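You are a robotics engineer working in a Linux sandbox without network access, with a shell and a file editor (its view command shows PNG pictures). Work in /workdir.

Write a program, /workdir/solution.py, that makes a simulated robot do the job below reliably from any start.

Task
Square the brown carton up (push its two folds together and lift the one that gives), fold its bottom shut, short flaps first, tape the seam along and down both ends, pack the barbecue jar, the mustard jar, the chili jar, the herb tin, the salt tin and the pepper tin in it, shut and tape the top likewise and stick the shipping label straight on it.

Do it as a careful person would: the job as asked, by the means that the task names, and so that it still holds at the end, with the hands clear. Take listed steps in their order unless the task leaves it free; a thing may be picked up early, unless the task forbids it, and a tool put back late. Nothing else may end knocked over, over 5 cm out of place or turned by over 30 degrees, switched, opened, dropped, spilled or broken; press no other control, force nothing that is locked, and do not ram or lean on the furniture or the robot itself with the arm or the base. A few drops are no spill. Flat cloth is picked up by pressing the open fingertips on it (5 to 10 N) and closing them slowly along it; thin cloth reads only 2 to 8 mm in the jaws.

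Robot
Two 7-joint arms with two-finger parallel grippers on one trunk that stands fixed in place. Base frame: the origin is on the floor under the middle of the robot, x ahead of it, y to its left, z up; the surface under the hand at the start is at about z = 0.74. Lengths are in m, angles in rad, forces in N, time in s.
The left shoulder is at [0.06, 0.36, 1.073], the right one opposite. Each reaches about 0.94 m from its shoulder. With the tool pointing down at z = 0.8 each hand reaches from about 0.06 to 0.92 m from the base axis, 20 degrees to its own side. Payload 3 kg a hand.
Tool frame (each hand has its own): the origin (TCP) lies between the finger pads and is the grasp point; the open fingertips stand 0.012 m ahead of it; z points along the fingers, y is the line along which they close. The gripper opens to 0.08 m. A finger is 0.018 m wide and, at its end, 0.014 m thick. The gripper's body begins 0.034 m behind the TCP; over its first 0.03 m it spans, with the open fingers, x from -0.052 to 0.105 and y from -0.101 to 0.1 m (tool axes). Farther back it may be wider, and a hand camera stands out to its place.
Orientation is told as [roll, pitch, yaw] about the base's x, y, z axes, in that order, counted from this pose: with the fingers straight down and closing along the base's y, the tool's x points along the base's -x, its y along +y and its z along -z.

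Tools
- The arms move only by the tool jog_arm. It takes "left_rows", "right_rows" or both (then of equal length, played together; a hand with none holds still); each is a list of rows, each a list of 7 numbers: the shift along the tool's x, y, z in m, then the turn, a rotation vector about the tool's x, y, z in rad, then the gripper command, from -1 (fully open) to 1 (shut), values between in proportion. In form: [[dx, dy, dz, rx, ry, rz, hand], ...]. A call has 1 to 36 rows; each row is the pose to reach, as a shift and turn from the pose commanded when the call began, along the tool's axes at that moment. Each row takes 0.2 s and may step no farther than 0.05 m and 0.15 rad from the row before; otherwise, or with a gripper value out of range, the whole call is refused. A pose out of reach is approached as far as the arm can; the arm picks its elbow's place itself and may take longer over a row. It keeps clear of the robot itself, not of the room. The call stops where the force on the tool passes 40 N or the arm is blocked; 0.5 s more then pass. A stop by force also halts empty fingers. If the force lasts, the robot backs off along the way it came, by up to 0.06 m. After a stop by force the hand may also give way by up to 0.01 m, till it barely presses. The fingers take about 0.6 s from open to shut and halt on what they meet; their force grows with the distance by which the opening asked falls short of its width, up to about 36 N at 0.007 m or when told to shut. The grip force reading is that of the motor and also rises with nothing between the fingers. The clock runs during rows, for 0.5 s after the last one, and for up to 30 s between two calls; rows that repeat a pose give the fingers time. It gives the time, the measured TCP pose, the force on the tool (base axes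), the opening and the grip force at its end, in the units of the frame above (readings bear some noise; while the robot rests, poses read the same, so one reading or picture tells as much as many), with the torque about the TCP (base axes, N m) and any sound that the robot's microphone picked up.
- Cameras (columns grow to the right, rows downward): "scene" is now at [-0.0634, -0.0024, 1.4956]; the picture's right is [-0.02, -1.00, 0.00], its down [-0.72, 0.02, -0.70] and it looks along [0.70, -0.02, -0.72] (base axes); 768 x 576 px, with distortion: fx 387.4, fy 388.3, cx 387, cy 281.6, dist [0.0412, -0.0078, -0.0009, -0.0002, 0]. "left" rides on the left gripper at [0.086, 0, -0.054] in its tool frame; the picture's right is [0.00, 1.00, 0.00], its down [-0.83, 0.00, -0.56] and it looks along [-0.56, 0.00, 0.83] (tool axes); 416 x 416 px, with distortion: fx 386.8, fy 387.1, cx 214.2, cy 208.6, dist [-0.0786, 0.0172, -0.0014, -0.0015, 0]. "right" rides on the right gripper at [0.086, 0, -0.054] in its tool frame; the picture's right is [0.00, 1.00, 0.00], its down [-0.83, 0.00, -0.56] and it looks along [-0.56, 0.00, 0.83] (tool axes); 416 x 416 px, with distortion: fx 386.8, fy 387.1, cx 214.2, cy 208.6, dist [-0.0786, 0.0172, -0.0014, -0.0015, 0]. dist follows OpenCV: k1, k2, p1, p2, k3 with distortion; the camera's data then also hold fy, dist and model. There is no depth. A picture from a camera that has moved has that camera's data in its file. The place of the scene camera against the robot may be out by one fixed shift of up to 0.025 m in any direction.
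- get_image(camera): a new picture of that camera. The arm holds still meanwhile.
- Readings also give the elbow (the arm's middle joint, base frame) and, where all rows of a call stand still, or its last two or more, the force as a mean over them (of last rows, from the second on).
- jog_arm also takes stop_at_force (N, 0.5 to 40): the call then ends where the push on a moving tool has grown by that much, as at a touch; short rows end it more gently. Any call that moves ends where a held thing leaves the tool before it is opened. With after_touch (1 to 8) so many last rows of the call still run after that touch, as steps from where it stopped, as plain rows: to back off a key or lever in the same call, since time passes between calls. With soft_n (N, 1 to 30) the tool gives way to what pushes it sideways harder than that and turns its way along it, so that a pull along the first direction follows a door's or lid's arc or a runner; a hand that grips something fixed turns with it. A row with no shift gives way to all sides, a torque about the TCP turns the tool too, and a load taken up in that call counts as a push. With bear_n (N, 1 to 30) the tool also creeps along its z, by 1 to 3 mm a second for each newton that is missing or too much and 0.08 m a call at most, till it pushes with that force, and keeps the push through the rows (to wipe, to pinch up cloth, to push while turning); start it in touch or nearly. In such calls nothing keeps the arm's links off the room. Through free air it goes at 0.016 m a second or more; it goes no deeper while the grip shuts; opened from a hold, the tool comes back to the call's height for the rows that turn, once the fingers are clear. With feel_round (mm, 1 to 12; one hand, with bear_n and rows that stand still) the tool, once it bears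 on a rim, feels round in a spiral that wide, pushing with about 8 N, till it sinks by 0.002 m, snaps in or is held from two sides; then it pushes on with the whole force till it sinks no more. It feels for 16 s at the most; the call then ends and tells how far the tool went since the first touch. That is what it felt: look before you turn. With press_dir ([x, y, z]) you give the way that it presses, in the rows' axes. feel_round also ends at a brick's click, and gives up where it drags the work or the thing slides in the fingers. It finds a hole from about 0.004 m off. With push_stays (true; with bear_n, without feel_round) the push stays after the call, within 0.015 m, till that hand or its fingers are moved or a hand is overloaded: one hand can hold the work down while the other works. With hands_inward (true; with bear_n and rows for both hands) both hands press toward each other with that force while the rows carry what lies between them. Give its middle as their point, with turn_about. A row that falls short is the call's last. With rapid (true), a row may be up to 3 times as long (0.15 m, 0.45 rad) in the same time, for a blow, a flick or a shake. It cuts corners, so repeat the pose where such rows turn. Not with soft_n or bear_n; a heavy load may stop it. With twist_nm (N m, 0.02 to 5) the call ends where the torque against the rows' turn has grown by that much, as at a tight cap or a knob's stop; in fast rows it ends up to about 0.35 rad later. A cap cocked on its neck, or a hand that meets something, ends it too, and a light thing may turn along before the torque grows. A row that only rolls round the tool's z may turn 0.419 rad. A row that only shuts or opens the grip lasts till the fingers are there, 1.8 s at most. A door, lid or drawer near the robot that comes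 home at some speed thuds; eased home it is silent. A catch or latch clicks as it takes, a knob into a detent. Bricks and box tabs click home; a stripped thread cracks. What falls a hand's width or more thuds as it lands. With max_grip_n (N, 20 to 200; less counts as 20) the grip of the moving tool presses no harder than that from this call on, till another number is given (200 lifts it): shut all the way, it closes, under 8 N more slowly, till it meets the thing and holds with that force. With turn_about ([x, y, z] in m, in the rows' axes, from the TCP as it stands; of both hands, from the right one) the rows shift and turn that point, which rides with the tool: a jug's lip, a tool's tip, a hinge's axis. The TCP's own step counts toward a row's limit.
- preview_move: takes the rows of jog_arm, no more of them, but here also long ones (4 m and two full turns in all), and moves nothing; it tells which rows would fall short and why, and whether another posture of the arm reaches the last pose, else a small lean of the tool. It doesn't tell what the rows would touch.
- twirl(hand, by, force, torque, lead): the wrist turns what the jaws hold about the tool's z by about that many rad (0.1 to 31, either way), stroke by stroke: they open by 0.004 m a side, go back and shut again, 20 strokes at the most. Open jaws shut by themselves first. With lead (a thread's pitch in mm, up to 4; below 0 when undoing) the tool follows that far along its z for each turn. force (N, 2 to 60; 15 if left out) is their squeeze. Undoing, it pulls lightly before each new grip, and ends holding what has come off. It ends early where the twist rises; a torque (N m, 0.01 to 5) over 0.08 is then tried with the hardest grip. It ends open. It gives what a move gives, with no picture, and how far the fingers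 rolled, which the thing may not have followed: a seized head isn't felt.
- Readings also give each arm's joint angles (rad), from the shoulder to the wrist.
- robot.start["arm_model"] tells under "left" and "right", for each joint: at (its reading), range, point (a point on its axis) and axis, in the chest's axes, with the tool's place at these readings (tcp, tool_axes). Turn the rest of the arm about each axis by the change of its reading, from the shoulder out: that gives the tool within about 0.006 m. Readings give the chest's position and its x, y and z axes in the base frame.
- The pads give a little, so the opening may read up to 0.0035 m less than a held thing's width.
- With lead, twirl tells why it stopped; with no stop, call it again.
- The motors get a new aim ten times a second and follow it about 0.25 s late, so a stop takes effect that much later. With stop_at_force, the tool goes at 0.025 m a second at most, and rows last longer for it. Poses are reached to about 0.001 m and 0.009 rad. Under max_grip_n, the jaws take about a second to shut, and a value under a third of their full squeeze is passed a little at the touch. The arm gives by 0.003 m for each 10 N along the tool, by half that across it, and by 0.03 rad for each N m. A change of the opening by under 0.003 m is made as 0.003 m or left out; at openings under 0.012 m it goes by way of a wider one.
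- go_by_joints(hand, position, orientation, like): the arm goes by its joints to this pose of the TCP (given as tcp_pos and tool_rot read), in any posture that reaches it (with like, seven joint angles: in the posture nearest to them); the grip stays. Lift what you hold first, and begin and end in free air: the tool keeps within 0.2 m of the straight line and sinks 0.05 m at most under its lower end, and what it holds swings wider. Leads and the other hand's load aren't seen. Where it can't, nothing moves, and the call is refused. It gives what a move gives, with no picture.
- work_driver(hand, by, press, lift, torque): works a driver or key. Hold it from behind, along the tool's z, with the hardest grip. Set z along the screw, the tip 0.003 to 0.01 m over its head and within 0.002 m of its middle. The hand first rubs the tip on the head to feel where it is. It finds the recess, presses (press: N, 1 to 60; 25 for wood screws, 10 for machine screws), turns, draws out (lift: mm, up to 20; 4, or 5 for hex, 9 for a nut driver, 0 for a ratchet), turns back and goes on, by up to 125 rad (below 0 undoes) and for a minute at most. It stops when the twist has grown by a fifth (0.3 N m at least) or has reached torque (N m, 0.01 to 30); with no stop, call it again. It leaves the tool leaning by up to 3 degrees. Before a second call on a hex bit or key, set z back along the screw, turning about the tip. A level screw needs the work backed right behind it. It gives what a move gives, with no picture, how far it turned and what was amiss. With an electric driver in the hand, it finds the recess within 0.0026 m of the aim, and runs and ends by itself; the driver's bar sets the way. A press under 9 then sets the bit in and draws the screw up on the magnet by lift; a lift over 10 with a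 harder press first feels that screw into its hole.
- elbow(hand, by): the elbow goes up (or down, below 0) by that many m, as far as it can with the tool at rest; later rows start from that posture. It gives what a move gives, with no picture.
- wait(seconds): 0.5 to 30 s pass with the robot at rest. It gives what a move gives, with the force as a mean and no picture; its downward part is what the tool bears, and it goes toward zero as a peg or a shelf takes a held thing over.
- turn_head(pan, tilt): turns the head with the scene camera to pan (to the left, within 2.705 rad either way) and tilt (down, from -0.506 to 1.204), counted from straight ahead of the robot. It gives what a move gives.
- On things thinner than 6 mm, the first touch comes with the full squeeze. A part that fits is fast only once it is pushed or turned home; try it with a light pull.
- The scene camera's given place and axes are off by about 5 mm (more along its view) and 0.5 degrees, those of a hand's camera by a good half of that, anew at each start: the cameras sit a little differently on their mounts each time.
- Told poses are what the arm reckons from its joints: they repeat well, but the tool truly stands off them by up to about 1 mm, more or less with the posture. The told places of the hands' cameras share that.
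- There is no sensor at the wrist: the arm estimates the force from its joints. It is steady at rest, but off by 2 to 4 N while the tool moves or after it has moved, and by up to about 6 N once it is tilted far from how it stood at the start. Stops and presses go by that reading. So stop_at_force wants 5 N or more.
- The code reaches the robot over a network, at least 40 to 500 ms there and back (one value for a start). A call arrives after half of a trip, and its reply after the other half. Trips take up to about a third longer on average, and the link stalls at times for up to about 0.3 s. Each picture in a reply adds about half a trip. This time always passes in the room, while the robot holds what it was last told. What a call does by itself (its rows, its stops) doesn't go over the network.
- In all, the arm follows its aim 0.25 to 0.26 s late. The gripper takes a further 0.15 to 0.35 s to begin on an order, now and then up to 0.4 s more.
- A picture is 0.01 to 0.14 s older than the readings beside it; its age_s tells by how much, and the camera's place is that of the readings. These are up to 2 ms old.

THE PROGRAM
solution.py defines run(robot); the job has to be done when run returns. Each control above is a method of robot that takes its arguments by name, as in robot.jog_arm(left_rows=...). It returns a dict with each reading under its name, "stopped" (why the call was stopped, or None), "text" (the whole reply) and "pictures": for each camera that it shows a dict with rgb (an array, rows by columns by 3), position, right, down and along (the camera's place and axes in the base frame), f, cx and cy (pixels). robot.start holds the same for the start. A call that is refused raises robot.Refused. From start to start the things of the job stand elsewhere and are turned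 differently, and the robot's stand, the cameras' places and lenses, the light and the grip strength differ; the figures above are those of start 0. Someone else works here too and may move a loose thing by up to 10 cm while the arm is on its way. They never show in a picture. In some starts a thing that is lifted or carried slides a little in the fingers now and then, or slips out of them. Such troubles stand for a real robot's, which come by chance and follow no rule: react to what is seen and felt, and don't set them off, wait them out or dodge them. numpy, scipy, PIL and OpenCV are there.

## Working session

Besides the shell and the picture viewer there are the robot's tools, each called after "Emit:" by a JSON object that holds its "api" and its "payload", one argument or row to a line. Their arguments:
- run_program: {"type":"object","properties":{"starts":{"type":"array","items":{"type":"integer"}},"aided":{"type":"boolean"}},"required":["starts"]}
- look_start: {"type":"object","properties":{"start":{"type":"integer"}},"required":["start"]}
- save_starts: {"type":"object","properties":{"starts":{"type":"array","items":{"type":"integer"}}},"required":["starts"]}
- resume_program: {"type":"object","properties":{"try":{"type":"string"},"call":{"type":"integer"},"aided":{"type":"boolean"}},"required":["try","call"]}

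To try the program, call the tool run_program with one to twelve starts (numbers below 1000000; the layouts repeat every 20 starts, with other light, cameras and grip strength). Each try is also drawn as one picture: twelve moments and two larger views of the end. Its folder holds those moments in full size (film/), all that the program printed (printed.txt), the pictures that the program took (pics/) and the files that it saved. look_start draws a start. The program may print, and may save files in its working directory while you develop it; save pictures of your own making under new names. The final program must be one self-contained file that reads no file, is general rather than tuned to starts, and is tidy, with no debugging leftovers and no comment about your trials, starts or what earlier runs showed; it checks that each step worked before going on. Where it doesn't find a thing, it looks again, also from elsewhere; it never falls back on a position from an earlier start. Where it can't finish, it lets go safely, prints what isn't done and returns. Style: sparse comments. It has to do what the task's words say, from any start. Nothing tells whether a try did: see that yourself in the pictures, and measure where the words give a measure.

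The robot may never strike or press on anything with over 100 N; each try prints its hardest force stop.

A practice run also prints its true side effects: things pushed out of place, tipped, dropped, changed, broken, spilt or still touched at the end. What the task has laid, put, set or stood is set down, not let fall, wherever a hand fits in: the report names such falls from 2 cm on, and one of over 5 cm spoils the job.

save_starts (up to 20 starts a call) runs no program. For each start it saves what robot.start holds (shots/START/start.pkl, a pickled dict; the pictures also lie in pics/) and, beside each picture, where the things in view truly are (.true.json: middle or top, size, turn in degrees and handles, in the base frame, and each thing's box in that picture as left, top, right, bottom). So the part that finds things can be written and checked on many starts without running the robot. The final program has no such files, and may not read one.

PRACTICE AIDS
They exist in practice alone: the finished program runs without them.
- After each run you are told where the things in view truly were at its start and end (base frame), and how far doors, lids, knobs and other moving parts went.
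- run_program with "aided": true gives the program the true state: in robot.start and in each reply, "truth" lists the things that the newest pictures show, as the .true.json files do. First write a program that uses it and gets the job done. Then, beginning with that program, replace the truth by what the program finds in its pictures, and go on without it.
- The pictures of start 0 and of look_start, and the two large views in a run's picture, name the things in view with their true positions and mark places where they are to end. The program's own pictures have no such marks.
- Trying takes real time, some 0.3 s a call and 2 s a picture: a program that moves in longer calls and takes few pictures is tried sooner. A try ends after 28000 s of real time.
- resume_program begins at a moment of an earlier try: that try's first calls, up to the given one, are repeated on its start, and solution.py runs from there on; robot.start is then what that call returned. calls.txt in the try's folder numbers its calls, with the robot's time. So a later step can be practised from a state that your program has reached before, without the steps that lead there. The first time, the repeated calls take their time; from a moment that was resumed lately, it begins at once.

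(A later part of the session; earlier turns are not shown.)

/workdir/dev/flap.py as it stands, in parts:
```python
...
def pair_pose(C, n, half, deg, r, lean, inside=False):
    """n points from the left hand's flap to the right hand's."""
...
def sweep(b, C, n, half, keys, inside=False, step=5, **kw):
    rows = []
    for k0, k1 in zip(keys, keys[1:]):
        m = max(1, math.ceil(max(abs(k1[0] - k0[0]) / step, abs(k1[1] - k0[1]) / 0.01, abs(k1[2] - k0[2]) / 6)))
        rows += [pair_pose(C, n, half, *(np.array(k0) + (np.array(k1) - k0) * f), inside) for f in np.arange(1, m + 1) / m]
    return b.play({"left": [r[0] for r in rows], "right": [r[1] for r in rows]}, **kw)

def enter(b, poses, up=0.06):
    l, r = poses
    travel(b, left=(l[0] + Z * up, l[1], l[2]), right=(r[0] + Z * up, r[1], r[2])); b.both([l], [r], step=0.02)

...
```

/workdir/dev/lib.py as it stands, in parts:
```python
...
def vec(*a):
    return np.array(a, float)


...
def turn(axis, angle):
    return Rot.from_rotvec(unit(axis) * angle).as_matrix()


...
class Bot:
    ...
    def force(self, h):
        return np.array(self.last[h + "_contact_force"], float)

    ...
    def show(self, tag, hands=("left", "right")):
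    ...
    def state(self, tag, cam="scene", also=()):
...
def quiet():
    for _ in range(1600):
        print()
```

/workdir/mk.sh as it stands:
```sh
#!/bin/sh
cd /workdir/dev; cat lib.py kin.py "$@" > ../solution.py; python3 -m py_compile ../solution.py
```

View /workdir/v/a.png

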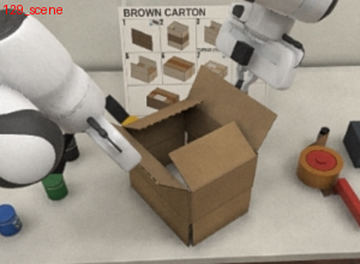

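```bash
cd /workdir && ls dev tools runs && cat dev/lib.py dev/kin.py
```

```text
dev:
e1.py
e10.py
e11.py
e12.py
e2.py
e3.py
e4.py
e5.py
e6.py
e7.py
e8.py
e9.py
flap.py
gun.py
kin.py
lib.py
sq.py
turn.py

runs:
002_start1
003_start0
004_start3
005_start4
006_start4
007_start4
008_start4
009_start4
010_start4
011_start4
012_start4
013_start4
014_start4
015_start4
016_start4
017_start4
018_start4
019_start4
020_start4
021_start4
022_start4
023_start4
024_start4

tools:
cam.py
last.sh
montage.py
off.py
pics.py
import math
import numpy as np
import cv2
from scipy.spatial.transform import Rotation as Rot, Slerp

R0 = np.diag([-1.0, 1.0, -1.0])
X, Y, Z = np.eye(3)
OPEN, SHUT = 0.08, 0.0


def vec(*a):
    return np.array(a, float)


def unit(v):
    v = np.asarray(v, float)
    return v / np.linalg.norm(v)


def turn(axis, angle):
    return Rot.from_rotvec(unit(axis) * angle).as_matrix()


def rotvec(R):
    return Rot.from_matrix(R).as_rotvec()


def from_rpy(rpy):
    return Rot.from_euler("xyz", rpy).as_matrix() @ R0


def to_rpy(R):
    return Rot.from_matrix(R @ R0).as_euler("xyz")


def axes(z, x=None, y=None):
    z = unit(z)
    if x is not None:
        x = unit(np.asarray(x, float) - np.dot(x, z) * z)
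        y = np.cross(z, x)
    else:
        y = unit(np.asarray(y, float) - np.dot(y, z) * z)
        x = np.cross(y, z)
    return np.column_stack([x, y, z])


def down(yaw=0.0):
    return turn(Z, yaw) @ R0


class Bot:
    def __init__(self, robot):
        self.r = robot
        self.last = robot.start
        self.p, self.R, self.w = {}, {}, {}
        for h in ("left", "right"):
            self.sync(h)
            self.w[h] = self.last[h + "_grip_width"]
        self.truth, self.arm = {}, {}
        self.note(robot.start)

    def note(self, rep):
        if "left_tcp_pos" in rep:
            self.last = rep
        for t in rep.get("truth") or []:
            self.truth[t["name"]] = t
        return rep

    def pos(self, h):
        return np.array(self.last[h + "_tcp_pos"], float)

    def rot(self, h):
        return from_rpy(self.last[h + "_tool_rot"])

    def force(self, h):
        return np.array(self.last[h + "_contact_force"], float)

    def width(self, h):
        return self.last[h + "_grip_width"]

    def sync(self, h):
        self.p[h], self.R[h] = self.pos(h), self.rot(h)

    def picture(self, cam):
        return self.note(self.r.get_image(camera=cam))["pictures"][cam]

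    def play(self, paths, **kw):
        """paths: hand -> list of (p, R, width), one a row."""
        n = max(len(v) for v in paths.values())
        paths = {h: list(v) + [v[-1]] * (n - len(v)) for h, v in paths.items()}
        for i in range(0, n, 36):
            rows = {}
            for h, path in paths.items():
                p0, Rc = self.p[h], self.R[h]
                rows[h + "_rows"] = [
                    [*map(float, Rc.T @ (p - p0)), *map(float, rotvec(Rc.T @ R)), float(np.clip(1 - w / 0.04, -1, 1))]
                    for p, R, w in path[i:i + 36]]
            rep = self.note(self.r.jog_arm(**rows, **kw))
            for h, path in paths.items():
                self.p[h], self.R[h], self.w[h] = path[i:i + 36][-1]
            if rep["stopped"] or "out of reach" in rep["text"]:
                rep["stopped"] = rep["stopped"] or "out of reach"
                for h in paths:
                    self.sync(h)
                break
        return rep

    def line(self, h, way, step=0.04, ang=0.13):
        p0, Rs, w0 = self.p[h], self.R[h], self.w[h]
        out = []
        for wp in way:
            p, R, w = (list(wp) + [None, None])[:3]
            p = p0 if p is None else np.asarray(p, float)
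            R = Rs if R is None else R
            w = w0 if w is None else w
            rv = rotvec(Rs.T @ R)
            n = max(1, math.ceil(np.linalg.norm(p - p0) / step), math.ceil(np.linalg.norm(rv) / ang))
            for k in range(1, n + 1):
                out.append((p0 + (p - p0) * k / n, Rs @ Rot.from_rotvec(rv * k / n).as_matrix(), w))
            p0, Rs, w0 = p, R, w
        return out

    def move(self, h, p=None, R=None, w=None, step=0.04, ang=0.13, **kw):
        return self.play({h: self.line(h, [(p, R, w)], step, ang)}, **kw)

    def path(self, h, way, step=0.04, ang=0.13, **kw):
        return self.play({h: self.line(h, way, step, ang)}, **kw)

    def both(self, left, right, step=0.04, ang=0.13, **kw):
        return self.play({"left": self.line("left", left, step, ang), "right": self.line("right", right, step, ang)}, **kw)

    def grip(self, h, w, n=2, **kw):
        return self.play({h: [(self.p[h], self.R[h], w)] * n}, **kw)

    def joints(self, h, p, R, like=None):
        kw = {"like": list(map(float, like))} if like is not None else {}
        rep = self.note(self.r.go_by_joints(hand=h, position=list(map(float, p)), orientation=list(map(float, to_rpy(R))), **kw))
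        self.sync(h)
        return rep

    def show(self, tag, hands=("left", "right")):
        np.set_printoptions(precision=4, suppress=True, linewidth=200)
        print("==", tag, "t=%.1f" % self.last["clock"], "stopped:", self.last["stopped"])
        for h in hands:
            print("  ", h[0], np.round(self.pos(h), 3), "e", np.round((self.pos(h) - self.p[h]) * 1000).astype(int), "r%.2f" % np.linalg.norm(rotvec(self.rot(h) @ self.R[h].T)),
                  "F", self.force(h), "T", self.last[h + "_torque"], "w", self.width(h), "gf", self.last[h + "_finger_force"], "q", np.round(self.last[h + "_joint angles"], 1))
        for l in self.last["text"].splitlines():
            if not l.startswith(("left_", "right_", "clock", "chest", "head")) and "joints allow" not in l:
                print("   >", l)


    def state(self, tag, cam="scene", also=()):
        rep = self.note(self.r.get_image(camera=cam))
        out = []
        for t in rep.get("truth") or []:
            n = t["name"].replace("brown carton ", "")
            if "now" in t:
                out.append("%s=%g" % ("".join(w[0] for w in n.split()) if "flap" in n else n.replace(" wall", "W"), t["now"]))
            elif n in also or not ("jar" in n or "tin" in n or "label" in n or "leaflet" in n or "gun" in n):
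                out.append("%s %s y%s t%s" % (n, t.get("centre", t.get("top")), t.get("yaw"), t.get("tilt")))
        print("##", tag, "t=%.1f" % self.last["clock"], "; ".join(sorted(out)))


CAM_AT = vec(0.086, 0, -0.054)
CAM_ALONG = unit([-0.563, 0, 0.8265])


def look_pose(target, along, dist, right):
    """Tool pose that has the hand camera look at target along `along`, picture's right = right."""
    along = unit(along)
    y = unit(np.asarray(right, float) - np.dot(right, along) * along)
    Rc = np.column_stack([np.cross(y, along), y, along])
    Rt = np.column_stack([np.cross(Y, CAM_ALONG), Y, CAM_ALONG])
    R = Rc @ Rt.T
    return np.asarray(target, float) - along * dist - R @ CAM_AT, R



def quiet():
    for _ in range(1600):
        print()


class Arm:
    """Kinematics of one arm, in the base frame."""

    def __init__(self, start, h):
        m = start["arm_model"][h]
        chest, C = np.array(start["chest position"]), np.array(start["chest axes"]).T
        self.at, self.range = np.array(m["at"]), np.array(m["range"])
        self.point = np.array(m["point"]) @ C.T + chest
        self.axis = np.array([unit(C @ a) for a in m["axis"]])
        self.tcp, self.tool = C @ m["tcp"] + chest, Rot.from_matrix(C @ np.array(m["tool_axes"]).T).as_matrix()
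        self.K = [np.cross(np.eye(3), a) for a in self.axis]

    def chain(self, q):
        R, t, points, axes_ = np.eye(3), np.zeros(3), [], []
        for p, a, K, d in zip(self.point, self.axis, self.K, q - self.at):
            points.append(R @ p + t)
            axes_.append(R @ a)
            S = np.eye(3) + math.sin(d) * K + (1 - math.cos(d)) * K @ K
            R, t = R @ S, R @ (p - S @ p) + t
        return R @ self.tcp + t, R @ self.tool, np.array(points), np.array(axes_)

    def solve(self, p, R, q, rounds=60):
        q = np.array(q, float)
        lo, hi = self.range.T + [[0.03], [-0.03]]
        for _ in range(rounds):
            pc, Rc, points, ax = self.chain(q)
            e = np.r_[p - pc, 0.3 * rotvec(R @ Rc.T)]
            if np.linalg.norm(e) < 3e-4:
                break
            J = np.vstack([np.cross(ax, pc - points).T, 0.3 * ax.T])
            W = np.clip(np.minimum(q - lo, hi - q) / 0.4, 0.02, 1)
            dq = W * (J.T @ np.linalg.solve((J * W) @ J.T + 1e-4 * np.eye(6), e))
            q = np.clip(q + dq * min(1, 0.3 / np.abs(dq).max()), lo, hi)
        return q, np.linalg.norm(e)

    def margin(self, q):
        return np.min(np.minimum(q - self.range[:, 0], self.range[:, 1] - q))

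    def plain(self, q):
        """The same tool pose with the elbow brought upright."""
        p, R = self.chain(q)[:2]
        for _ in range(8):
            q = self.solve(p, R, q + vec(0.4, 0, -0.4, 0, 0, 0, 0) * q[2], 15)[0]
        return q

    def posture(self, p, R):
        """The plain, elbow-up posture for a pose."""
        best = None
        for q5, q7 in ((0, 0), (0, -2.2), (1.2, 0.6), (1.2, -1.8)):
            q, e = self.solve(p, R, [0.1, 0.2, 0, 2.1, q5, 1.1, q7], 40)
            cost = 100 * e + abs(q[2]) + 0.3 * abs(q[4]) + 3 * max(0, 0.4 - self.margin(q))
            if best is None or cost < best[0]:
                best = cost, q
        return best[1]


def swing(b, h, p, R, w=None, step=0.045, ang=0.14):
    """Rows on a straight line, turning the way the joints would."""
    arm = Arm(b.r.start, h) if h not in b.arm else b.arm[h]
    b.arm[h] = arm
    q0, q1 = arm.plain(np.array(b.last[h + "_joint angles"])), arm.posture(p, R)
    f = np.linspace(0, 1, 9)
    Rs = [b.R[h]] + [arm.chain(q0 + (q1 - q0) * s)[1] for s in f[1:-1]] + [R]
    ps = [b.p[h] + (p - b.p[h]) * s for s in f]
    cost = np.r_[0, np.cumsum([max(np.linalg.norm(ps[i + 1] - ps[i]) / step, np.linalg.norm(rotvec(Rs[i].T @ Rs[i + 1])) / ang, 1e-3) for i in range(8)])]
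    t = np.linspace(0, cost[-1], math.ceil(cost[-1]) + 1)[1:]
    turns = Slerp(cost, Rot.from_matrix(Rs))(np.minimum(t, cost[-1])).as_matrix()
    return [(b.p[h] + (p - b.p[h]) * s, Rk, b.w[h] if w is None else w) for s, Rk in zip(np.interp(t, cost, f), turns)]


def travel(b, **goals):
    return b.play({h: swing(b, h, *g) for h, g in goals.items()})
```

```bash
cd /workdir && cat dev/sq.py dev/turn.py dev/flap.py dev/gun.py dev/e9.py dev/e11.py dev/e12.py dev/e6.py; cat tools/pics.py tools/last.sh tools/off.py
```

```text
TABLE = 0.74
def tipped(u, lean, side):
    """side -1: left fold. lean > 0: hand leans outward. Returns R and the TCP's offset from the inner tip edge."""
    z = -Z * np.cos(lean) - side * u * np.sin(lean)
    R = axes(z, x=side * u)
    return R, -R[:, 2] * 0.011 + R[:, 0] * 0.009


def square_poses(L, u, deg, press=0.0):
    th = np.radians(deg)
    wall, out = u * np.cos(th) + Z * np.sin(th), u * np.sin(th) - Z * np.cos(th)
    give = np.interp(deg, [2, 6, 12, 25, 40, 80], [0.015, 0.015, 0.008, 0.004, 0.002, 0.0])
    lean = np.radians(np.interp(deg, [42, 72], [0, 27]))
    R, o = tipped(u, lean, -1)
    A = L + u * np.interp(deg, [2, 70], [0, 0.11]) + Z * 0.0037
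    left = A + Z * (0.02 * np.sin(lean) - 0.0017) + o
    reach = max((left + R @ vec(*q) - A) @ out + 0.0037 for q in ((-0.009, 0, 0.011), (-0.052, 0, -0.045)))
    left = left + u * (give + (-reach / np.sin(th) if deg > 50 else -0.0037 * np.sin(th)))
    lam = np.radians(np.interp(deg, [20, 95], [8.6, 49]))
    R2, o2 = tipped(u, -lam, 1)
    n, up = u * np.cos(lam) + Z * np.sin(lam), -u * np.sin(lam) + Z * np.cos(lam)
    off = 0.0037 * max(np.sin(lam), np.sin(th - lam)) + 0.007 * max(0, np.sin(th - lam - np.pi / 2))
    right = A + u * (0.24 - give) + wall * (0.17 - press) + n * off - up * 0.006 + o2
    return (left, R, 0.05), (right, R2, 0.05)


def open_up(b, L, u):
    l, r = square_poses(L, u, 2)
    pl, pr = l[0] - u * 0.023, r[0] + u * 0.023
    b.both([(pl + Z * 0.1, l[1], 0.05), (pl + Z * 0.02,)], [(pr + Z * 0.1, r[1], 0.05), (pr + Z * 0.02,)])
    b.both([(pl,)], [(pr,)], step=0.01)
    b.both([l], [r], step=0.003); b.show("squeeze")
    P = [square_poses(L, u, d) for d in list(np.arange(3.5, 14, 1.5)) + list(np.arange(16, 106.1, 3))]
    b.play({"left": [p[0] for p in P], "right": [p[1] for p in P]}); b.show("106"); b.state("106")
    b.path("right", [square_poses(L, u, 107, 0.005)[1]], step=0.002); b.show("press"); b.state("press")
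    b.path("left", [(b.p["left"] - u * 0.04 + Z * 0.01,), (b.p["left"] - u * 0.1 + Z * 0.1,), (b.p["left"] - u * 0.25 + Z * 0.22, down(-0.8))]); b.show("left off"); b.state("left off")


def pinch_pose(side, C, a, half, tilt, roll, w=0.07):
    """side +1: left hand. a: pinch axis, from left to right."""
    t = np.radians(tilt)
    z = side * a
    T = turn(a, np.radians(roll))
    R = T @ turn(np.cross(Z, z), t) @ axes(z, x=Z)
    p = C - z * (half + 0.011 * np.cos(t) + 0.009 * abs(np.sin(t))) + T @ Z * (0.011 * np.sin(t) + np.sign(t) * 0.009 * (1 - np.cos(t)))
    return p, R, w


def pinch(b, keys, step=0.02, ang=6, **kw):
    """keys: (C, a, half, tilt, roll), the first one is where the hands are."""
    rows = []
    for k0, k1 in zip(keys, keys[1:]):
        n = max(1, math.ceil(max(np.linalg.norm(k1[0] - k0[0]) / step, abs(k1[2] - k0[2]) / min(step, 0.004), abs(k1[3] - k0[3]) / ang,
                                 abs(k1[4] - k0[4]) / ang, np.linalg.norm(k1[1] - k0[1]) / 0.05)))
        for f in np.arange(1, n + 1) / n:
            C, a, half, tilt, roll = (p + (q - p) * f for p, q in zip(k0, k1))
            rows.append([pinch_pose(s, C, unit(a), half, tilt, roll) for s in (1, -1)])
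    return b.play({"left": [r[0] for r in rows], "right": [r[1] for r in rows]}, **kw)

def on_flap(H, n, deg, r):
    a = np.radians(deg)
    return H + r * (Z * np.cos(a) + n * np.sin(a)) + 0.0037 * (Z * np.sin(a) - n * np.cos(a))

def tip_pose(P, n, lean, w=0.0):
    """Shut fingers, tool y along the hinge, camera outward; P is where the tip's inner edge is."""
    t = np.radians(lean)
    R = axes(-Z * np.cos(t) + n * np.sin(t), x=-n)
    return P - R @ vec(-0.009, 0, 0.011), R, w

def pair_pose(C, n, half, deg, r, lean, inside=False):
    """n points from the left hand's flap to the right hand's."""
    out = []
    for s in (1, -1):
        P = on_flap(C - s * n * half, s * n, deg, r)
        if inside:
            a = np.radians(deg)
            P = P - 0.0037 * (Z * np.sin(a) - s * n * np.cos(a)) + s * n * 0.018
        p, R, w = tip_pose(P, s * n, lean)
        out.append((p + Z * 0 + (Z * np.sin(np.radians(deg)) - s * n * np.cos(np.radians(deg))) * 0.018 * max(0, np.sin(np.radians(deg + lean - 90))), R, w))
    return out

def sweep(b, C, n, half, keys, inside=False, step=5, **kw):
    rows = []
    for k0, k1 in zip(keys, keys[1:]):
        m = max(1, math.ceil(max(abs(k1[0] - k0[0]) / step, abs(k1[1] - k0[1]) / 0.01, abs(k1[2] - k0[2]) / 6)))
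        rows += [pair_pose(C, n, half, *(np.array(k0) + (np.array(k1) - k0) * f), inside) for f in np.arange(1, m + 1) / m]
    return b.play({"left": [r[0] for r in rows], "right": [r[1] for r in rows]}, **kw)

def enter(b, poses, up=0.06):
    l, r = poses
    travel(b, left=(l[0] + Z * up, l[1], l[2]), right=(r[0] + Z * up, r[1], r[2])); b.both([l], [r], step=0.02)

def rise(b, z):
    b.both([(np.r_[b.p["left"][:2], z],)], [(np.r_[b.p["right"][:2], z],)])

ROLLER = vec(-0.193, -0.034, 0)
def gunR(phi, zdir=Y):
    t = np.cross(Z, zdir)
    return axes(zdir, x=t * np.cos(np.radians(phi)) + Z * np.sin(np.radians(phi)))

def gun_pose(roller, phi, zdir=Y):
    R = gunR(phi, zdir)
    return np.asarray(roller, float) - R @ ROLLER, R

def run(robot):
    b = Bot(robot)
    u = turn(Z, np.radians(-103)) @ X; C = vec(0.541, -0.003, 0.85)
    b.both([(b.p["left"] + Y * 0.03, turn(Y, -0.4) @ b.R["left"])], [(b.p["right"] - Y * 0.03, turn(Y, -0.4) @ b.R["right"])])
    k = [C, u, 0.1237 + 0.025, 0, 45]
    l, r = (pinch_pose(s, *k) for s in (1, -1))
    travel(b, left=(l[0] + Z * 0.17, l[1], l[2]), right=(r[0] + Z * 0.17, r[1], r[2])); b.both([l], [r]); b.show("beside"); b.state("beside")
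    def to(**kw):
        old = list(k)
        for n, v in kw.items(): k[["C", "a", "half", "tilt", "roll"].index(n)] = v
        return [old, list(k)]
    pinch(b, to(half=0.116)); b.show("pinched"); b.state("pinched")
    pinch(b, to(C=C + Z * 0.02), step=0.005); b.show("up"); b.state("up")
    pinch(b, to(C=C + Z * 0.08)); b.show("up"); b.state("up")
    pinch(b, to(roll=0)); b.show("rolled"); b.state("rolled")
    pinch(b, to(roll=-45)); b.show("rolled"); b.state("rolled")
    pinch(b, to(C=vec(0.55, 0.0, 0.885))); b.show("low"); b.state("low")
    pinch(b, to(C=vec(0.55, 0.0, 0.873)), step=0.003); b.show("down"); b.state("down")
    pinch(b, to(half=0.14)); b.show("open"); b.state("open")
    b.both([(b.p["left"] + Z * 0.12 + Y * 0.03,)], [(b.p["right"] + Z * 0.12 - Y * 0.03,)])
    travel(b, left=(vec(0.45, 0.33, 1.1), down()), right=(vec(0.45, -0.33, 1.1), down())); b.show("off"); b.state("off")
    quiet()

def run(robot):
    b = Bot(robot)
    C = vec(0.52, 0.007, 0.9225); C2 = vec(0.55, 0.0, 0.9225)
    def hold(C, deg, w):
        u = turn(Z, np.radians(deg)) @ X
        return [(C - s * u * 0.122 + Z * 0.068, axes(-Z, y=u if s < 0 else -u), w) for s in (1, -1)]
    l, r = hold(C, -102, 0.03)
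    print(l[1][:, 0], r[1][:, 0])
    enter(b, (l, r)); b.show("at")
    b.both([(None, None, 0)] * 3, [(None, None, 0)] * 3); b.show("grip")
    P = [hold(C + (C2 - C) * f, -102 - 43 * f, 0) for f in np.linspace(0, 1, 10)[1:]]
    b.play({"left": [p[0] for p in P], "right": [p[1] for p in P]}); b.show("yawed"); b.state("yawed")
    b.both([(None, None, 0.03)] * 3, [(None, None, 0.03)] * 3); rise(b, 1.07); b.state("free")
    d = turn(Z, np.radians(35)) @ X; side = np.cross(Z, d)
    CL = C2 + Z * 0.0035
    enter(b, pair_pose(CL, -side, 0.085, 5, 0.07, 0, True)); b.show("in")
    sweep(b, CL, -side, 0.085, [(5, 0.07, 0), (-70, 0.07, 0)], True); b.show("flared"); b.state("flared")
    rise(b, 1.07); b.state("free")
    enter(b, pair_pose(C2, -d, 0.12, -12, 0.072, 10)); b.show("short")
    sweep(b, C2, -d, 0.12, [(-12, 0.072, 10), (55, 0.072, 10), (90, 0.06, 15)]); b.show("90"); b.state("90")
    sweep(b, C2, -d, 0.12, [(90, 0.06, 15), (40, 0.065, 15)]); b.state("free")
    sweep(b, C2, -d, 0.12, [(40, 0.065, 15), (90, 0.06, 15), (107, 0.06, 15)]); b.show("107"); b.state("107")
    sweep(b, C2, -d, 0.12, [(107, 0.06, 15), (50, 0.065, 15)]); b.state("free")
    sweep(b, C2, -d, 0.12, [(50, 0.065, 15), (90, 0.06, 15), (107, 0.06, 15)]); b.note(robot.wait(seconds=20)); b.show("107"); b.state("107")
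    sweep(b, C2, -d, 0.12, [(107, 0.06, 15), (50, 0.065, 15)]); b.state("free")
    rise(b, 1.07)
    quiet()

def run(robot):
    b = Bot(robot); b.w = {"left": 0.0, "right": 0.0}
    CL = vec(0.5495, -0.001, 0.926)
    d = turn(Z, np.radians(35)) @ X; side = np.cross(Z, d)
    enter(b, pair_pose(CL, -side, 0.085, -45, 0.065, 25), 0.09); b.show("long")
    k = (-45, 0.065, 25)
    for deg in (0, 10, 20, 30, 45, 60, 75, 90):
        k2 = (deg, 0.065, 25 if deg < 40 else 35)
        sweep(b, CL, -side, 0.085, [k, k2]); k = k2; b.show("at %d" % deg); b.state("at")
        if b.last["stopped"] or np.linalg.norm(b.force("left")) > 30: break
    quiet()

def gunR(phi, zdir=Y):
    t = np.cross(Z, zdir)
    return axes(zdir, x=t * np.cos(np.radians(phi)) + Z * np.sin(np.radians(phi)))

def run(robot):
    b = Bot(robot)
    g = b.truth["red tape gun"]; yaw = np.radians(g["yaw"])
    a = turn(Z, yaw) @ X
    G = np.array(g["handles"][0]) + a * 0.04
    print(G)
    b.path("right", [(G + Z * 0.12, down(yaw), 0.05), (G,)])
    b.grip("right", 0.0, 3); b.show("grip", ["right"])
    b.move("right", G + Z * 0.15, step=0.02); b.note(robot.wait(seconds=0.5)); b.show("lift", ["right"])
    b.state("lift", also=["red tape gun"])
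    P = vec(0.42, -0.1, 1.0)
    b.path("right", [(vec(0.5, -0.25, 1.0), gunR(0)), (P,)]); b.note(robot.wait(seconds=0.5)); b.show("held", ["right"])
    b.state("held", also=["red tape gun"])
    roller = P + vec(0.19, 0, -0.03)
    for al, d, rt in (((0, -1, -0.01), 0.2, X), ((0, -1, -1), 0.15, X), ((0, -0.2, -1), 0.17, X), ((-0.6, -1, -0.5), 0.17, X)):
        p, R = look_pose(roller - X * 0.03, al, d, rt)
        b.move("left", p, R); b.show("look", ["left"]); b.picture("left")
    b.move("left", vec(0.5, 0.25, 1.1), down())
    b.move("right", vec(0.55, 0.0, 0.95), gunR(100))
    b.picture("scene")
    quiet()
import sys,glob,os
sys.path.insert(0,'/workdir/tools')
from montage import montage
from PIL import Image, ImageDraw
import argparse
ap=argparse.ArgumentParser(); ap.add_argument('-r',default=None); ap.add_argument('-c',type=int,default=4); ap.add_argument('-s',type=float,default=1.0)
ap.add_argument('-n',default=None); ap.add_argument('-o',default='/workdir/v/a.png'); ap.add_argument('--crop',default='180,100,600,440'); ap.add_argument('--cam',default='')
a=ap.parse_args()
d=sorted(glob.glob('/workdir/runs/*'))[-1] if a.r is None else glob.glob('/workdir/runs/%s*'%a.r)[0]
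fs=[f for f in sorted(glob.glob(d+'/pics/*.png'),key=lambda f:int(os.path.basename(f).split('_')[0])) if not os.path.basename(f).startswith('000') and a.cam in os.path.basename(f)]
if a.n: fs=eval('fs[%s]'%a.n) if ':' in a.n else [fs[int(k)] for k in a.n.split(',')]
ims=[]
for f in fs:
    im=Image.open(f).convert('RGB')
    im=im.crop(tuple(map(int,a.crop.split(',')))) if 'scene' in f else im.rotate(180)
    ImageDraw.Draw(im).text((2,2),os.path.basename(f)[:-4],fill=(255,0,0)); ims.append(im)
montage(ims,a.o,min(a.c,len(ims)),a.s); print(len(ims),'pics')
#!/bin/sh
d=$(ls -d /workdir/runs/* | tail -1); echo $d; grep -v "^$" $d/printed.txt | sed -e "${Q:-s/ q \[.*//}" | grep -v "stops so far" | cut -c1-260
import pickle,numpy as np
exec(open('/workdir/dev/lib.py').read()); exec(open('/workdir/dev/kin.py').read())
np.set_printoptions(precision=3,suppress=True,linewidth=200)
S=pickle.load(open('/workdir/shots/4/start.pkl','rb'))
ARM={h:Arm(S,h) for h in ('left','right')}
def follow(h,way,q=None,p=None,R=None,verbose=True):
    a=ARM[h]; q=a.at.copy() if q is None else np.array(q,float)
    p0,Rs=a.chain(q)[:2]
    for k,(p,R) in enumerate(way):
        p=p0 if p is None else np.array(p,float); R=Rs if R is None else R
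        rv=rotvec(Rs.T@R); n=max(1,int(np.linalg.norm(p-p0)/0.03),int(np.linalg.norm(rv)/0.1)); worst=0; mm=9
        for i in range(1,n+1):
            q,e=a.solve(p0+(p-p0)*i/n,Rs@Rot.from_rotvec(rv*i/n).as_matrix(),q); worst=max(worst,e); mm=min(mm,a.margin(q))
        pts=a.chain(q)[2]
        if verbose: print(h,k,p,'err %.4f marg %.2f'%(worst,mm),'q',np.round(q,2),'elbow',pts[3].round(2),'wrist',pts[5].round(2))
        p0,Rs=p,R
    return q
```

View /workdir/start0/pics/000_scene.png

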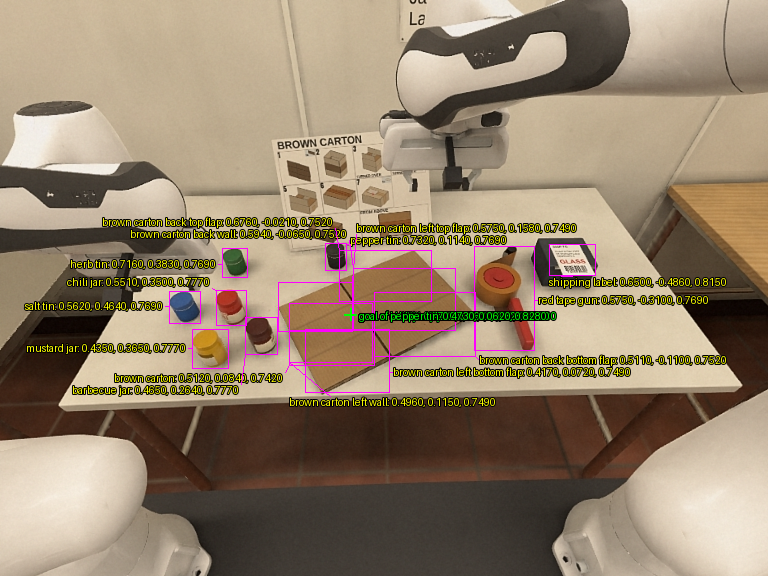

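```bash
cd /workdir && ls v runs/023_start4 runs/023_start4/film && tail -5 runs/023_start4/calls.txt && grep -v "^$" runs/023_start4/printed.txt | tail -30 | cut -c1-250; cat shots/4/pics/000_scene.true.json | head -c 5000
```

```text
runs/023_start4:
calls.txt
film
film.png
pics
printed.txt
solution.py

runs/023_start4/film:
00_127s.png
01_127s.png
02_138s.png
03_141s.png
04_149s.png
05_151s.png
06_161s.png
07_164s.png
08_171s.png
09_194s.png
10_198s.png
11_199s.png

v:
a.png
all.png
b.png
92 194.4 s wait
93 194.5 s get_image
94 197.6 s jog_arm
95 197.7 s get_image
96 198.9 s jog_arm
   > left hand out of reach, approached as far as the arm can: row 7 (row 7: the arm would meet the other arm; short by 0.009 m and 0.0 rad)
   > stops so far: 4, the hardest at 45 N
== flared t=149.2 stopped: None
   l [0.469 0.116 0.963] e [0 0 2] r0.01 F [-0.1 -1.7  4.2] T [-0.12, -0.03, 0.04] w 0.0 gf 25.5 q [-1.2  0.3  1.7  2.4 -0.4  0.8 -0.1]
   r [ 0.631 -0.115  0.964] e [0 1 3] r0.00 F [-3.2  2.1  4.2] T [-0.27, -0.21, 0.09] w 0.0 gf 26.6 q [ 0.4  0.3 -0.   1.9  0.   0.9 -1.8]
   > stops so far: 4, the hardest at 45 N
## flared t=149.2 backW=90.3; bbf=-70; brown carton [0.501, 0.071, 0.876] y-145.0 t90; btf=0.4; fbf=-70.6; ftf=0.5; inside [0.551, 0.0, 0.921] y-145.0 tNone; lbf=-0.2; rbf=-0
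## free t=150.7 backW=90.5; bbf=-33.6; brown carton [0.501, 0.071, 0.876] y-145.0 t90; fbf=-33.9; inside [0.551, 0.0, 0.921] y-145.0 tNone; lbf=-0.2; leftW=89.5; rbf=-0; rightW=89.5
== short t=156.3 stopped: None
   l [0.673 0.084 1.001] e [ 0 -1  0] r0.01 F [-0.4  0.3  0.8] T [-0.08, -0.12, 0.19] w 0.0 gf 25.6 q [-0.5  1.   1.3  1.5 -0.7  1.4 -1.7]
   r [ 0.427 -0.086  1.002] e [-1  0  1] r0.01 F [0.3 1.1 1. ] T [-0.41, 0.02, 0.0] w 0.0 gf 26.2 q [ 0.5 -0.2  0.1  2.6  0.   0.6 -0. ]
   > stops so far: 4, the hardest at 45 N
== 90 t=161.1 stopped: None
   l [0.607 0.038 0.942] e [-1 -3  3] r0.01 F [-4.2 -3.1  5.4] T [0.0, -0.25, 0.06] w 0.0 gf 25.6 q [-0.5  1.   1.3  1.7 -0.7  1.2 -1.6]
   r [ 0.492 -0.04   0.944] e [0 1 5] r0.00 F [ 0.7 -0.1  5.2] T [-0.17, -0.16, -0.09] w 0.0 gf 26.5 q [ 0.5  0.1  0.2  2.4 -0.   0.4  0.1]
   > stops so far: 4, the hardest at 45 N
## 90 t=161.1 backW=90.3; bbf=-33.6; brown carton [0.501, 0.07, 0.876] y-145.0 t90; fbf=-33.9; lbf=86.6; leftW=89.7; ltf=0; rbf=84.6; rightW=89.7
## free t=163.8 backW=90.6; bbf=-33.5; brown carton [0.501, 0.07, 0.876] y-145.0 t90; fbf=-33.9; lbf=43.2; leftW=89.4; rbf=42.2; rightW=89.4; rtf=-0.5
== 107 t=167.4 stopped: None
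   l [0.608 0.039 0.929] e [ 0 -1  3] r0.01 F [-1.2  1.5  5.9] T [-0.17, -0.47, 0.11] w 0.0 gf 25.9 q [-0.5  1.   1.3  1.7 -0.8  1.2 -1.6]
   r [ 0.491 -0.041  0.929] e [-1  0  3] r0.01 F [-0.7  1.3  6.1] T [-0.44, 0.13, -0.01] w 0.0 gf 26.1 q [ 0.5  0.1  0.2  2.4 -0.1  0.3  0.1]
   > stops so far: 4, the hardest at 45 N
## 107 t=167.4 backW=90.7; bbf=-33.5; brown carton [0.501, 0.07, 0.876] y-145.0 t90; fbf=-33.9; lbf=102.7; leftW=89.3; ltf=0; rbf=102.7; rightW=89.3
## free t=170.5 backW=90.9; bbf=-33.5; brown carton [0.501, 0.071, 0.876] y-145.0 t90; fbf=-33.9; lbf=52.5; leftW=89.1; rbf=52.6; rightW=89.1; rtf=-0.5
== 107 t=194.4 stopped: None
   l [0.607 0.039 0.928] e [ 0 -1  2] r0.01 F [ 0.2 -0.6  5.1] T [0.16, -0.25, 0.12] w 0.0 gf 25.7 q [-0.5  1.   1.3  1.7 -0.8  1.2 -1.6]
   r [ 0.491 -0.041  0.928] e [-1  0  2] r0.01 F [ 0.4 -1.9  5. ] T [-0.05, 0.29, -0.03] w 0.0 gf 26.3 q [ 0.5  0.1  0.2  2.4 -0.1  0.3  0.1]
   > stops so far: 4, the hardest at 45 N
## 107 t=194.4 backW=91; bbf=-33.5; brown carton [0.501, 0.071, 0.876] y-145.0 t90; fbf=-33.9; lbf=102.8; leftW=89; rbf=103.7; rightW=89; rtf=-0.5
## free t=197.6 backW=91.4; bbf=-33.5; brown carton [0.501, 0.071, 0.876] y-145.0 t90; fbf=-33.9; lbf=61.4; leftW=88.6; rbf=62; rightW=88.6; rtf=-0.5
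{"time_s": 0.0, "things": [{"name": "brown carton", "centre": [0.585, 0.035, 0.742], "size": [0.24, 0.101, 0.004], "yaw": -90.0, "tilt": 0, "foot_top_z": [0.74, 0.743]}, {"name": "barbecue jar", "centre": [0.671, 0.405, 0.777], "size": [0.052, 0.052, 0.074], "yaw": -100.0, "tilt": 0, "foot_top_z": [0.74, 0.814], "box": [224, 248, 250, 277]}, {"name": "brown carton inside", "top": [0.54, 0.035, 0.828], "size": [0.228, 0.158], "yaw": -90.0}, {"name": "mustard jar", "centre": [0.768, 0.135, 0.777], "size": [0.052, 0.052, 0.074], "yaw": 111.0, "tilt": 0, "foot_top_z": [0.74, 0.814], "box": [321, 226, 339, 253]}, {"name": "chili jar", "centre": [0.772, -0.035, 0.777], "size": [0.052, 0.052, 0.074], "yaw": 102.0, "tilt": 0, "foot_top_z": [0.74, 0.814], "box": [374, 224, 389, 250]}, {"name": "herb tin", "centre": [0.582, 0.281, 0.769], "size": [0.05, 0.05, 0.058], "yaw": 166.0, "tilt": 0, "foot_top_z": [0.74, 0.798], "box": [264, 272, 286, 298]}, {"name": "salt tin", "centre": [0.483, 0.392, 0.769], "size": [0.05, 0.05, 0.058], "yaw": 5.0, "tilt": 0, "foot_top_z": [0.74, 0.798], "box": [211, 300, 238, 328]}, {"name": "pepper tin", "centre": [0.716, 0.299, 0.769], "size": [0.05, 0.05, 0.058], "yaw": 125.0, "tilt": 0, "foot_top_z": [0.74, 0.798], "box": [266, 241, 286, 265]}, {"name": "shipping label", "centre": [0.66, -0.51, 0.815], "size": [0.076, 0.114, 0.0], "yaw": -90.0, "tilt": 0, "foot_top_z": [0.814, 0.816], "box": [521, 234, 560, 261]}, {"name": "brown carton back wall", "centre": [0.585, -0.135, 0.752], "moves": "turns", "axis": [-1.0, 0.0, 0.0], "pivot": [0.585, -0.255, 0.75], "now": 178.0, "shut_open": [90.0, 0.0], "box": [377, 270, 462, 298]}, {"name": "brown carton back bottom flap", "centre": [0.491, -0.135, 0.752], "handles": [[0.456, -0.174, 0.752]], "moves": "turns",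 "axis": [0.0, -1.0, 0.0], "pivot": [0.534, -0.135, 0.752], "now": 0.0, "shut_open": [90.0, 0.0], "box": [380, 294, 467, 323]}, {"name": "brown carton back top flap", "centre": [0.679, -0.135, 0.752], "handles": [[0.714, -0.135, 0.752]], "moves": "turns", "axis": [0.0, 1.0, 0.0], "pivot": [0.636, -0.135, 0.752], "now": 0.0, "shut_open": [90.0, 0.0], "box": [377, 251, 453, 272]}, {"name": "brown carton right bottom flap", "centre": [0.495, -0.17, 0.745], "handles": [[0.46, -0.143, 0.744]], "moves": "turns", "axis": [0.0, 1.0, -0.03], "pivot": [0.538, -0.17, 0.745], "now": -0.0, "shut_open": [90.0, 0.0], "box": [406, 320, 441, 323]}, {"name": "red tape gun", "centre": [0.584, -0.361, 0.769], "size": [0.307, 0.125, 0.058], "yaw": 10.0, "tilt": 0, "foot_top_z": [0.74, 0.798], "handles": [[0.495, -0.394, 0.769]], "box": [467, 235, 530, 320]}, {"name": "brown carton left wall", "centre": [0.585, 0.07, 0.749], "moves": "turns", "axis": [-1.0, 0.0, 0.0], "pivot": [0.585, -0.015, 0.75], "now": 2.0, "shut_open": [90.0, 0.0], "box": [319, 274, 378, 301]}, {"name": "brown carton front bottom flap", "centre": [0.491, 0.035, 0.742], "handles": [[0.456, 0.074, 0.742]], "moves": "turns", "axis": [0.0, 1.0, 0.0], "pivot": [0.534, 0.035, 0.742], "now": 0.0, "shut_open": [90.0, 0.0], "box": [318, 300, 404, 327]}]}
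```

View /workdir/runs/023_start4/film/11_199s.png

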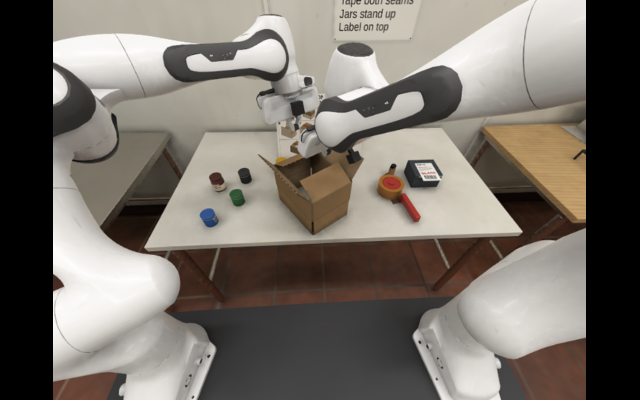

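```bash
cd /workdir && cat > dev/e12.py <<'E'

def run(robot):
    b = Bot(robot); b.w = {"left": 0.0, "right": 0.0}
    CL = vec(0.5495, -0.001, 0.926)
    d = turn(Z, np.radians(35)) @ X; side = np.cross(Z, d)
    k = (-58, 0.092, 25)
    enter(b, pair_pose(CL, -side, 0.085, *k), 0.09); b.show("long")
    for deg in (-20, 0, 10, 20, 30, 45, 60, 75, 90):
        k2 = (deg, 0.068, 25 if deg < 40 else 35)
        sweep(b, CL, -side, 0.085, [k, k2]); k = k2; b.show("at %d" % deg); b.state("at")
        if b.last["stopped"] or np.linalg.norm(b.force("left")) > 30: break
    quiet()
E
./mk.sh flap.py e12.py
```

```text
(no output)
```

Emit:
{"api": "resume_program", "payload": {
  "try": "023",
  "call": 96,
  "aided": true
}}

```text
refused: try: one of 013_start4, 014_start4, 015_start4, 016_start4, 017_start4, 018_start4, 019_start4, 020_start4, 021_start4, 022_start4, 023_start4, 024_start4
```

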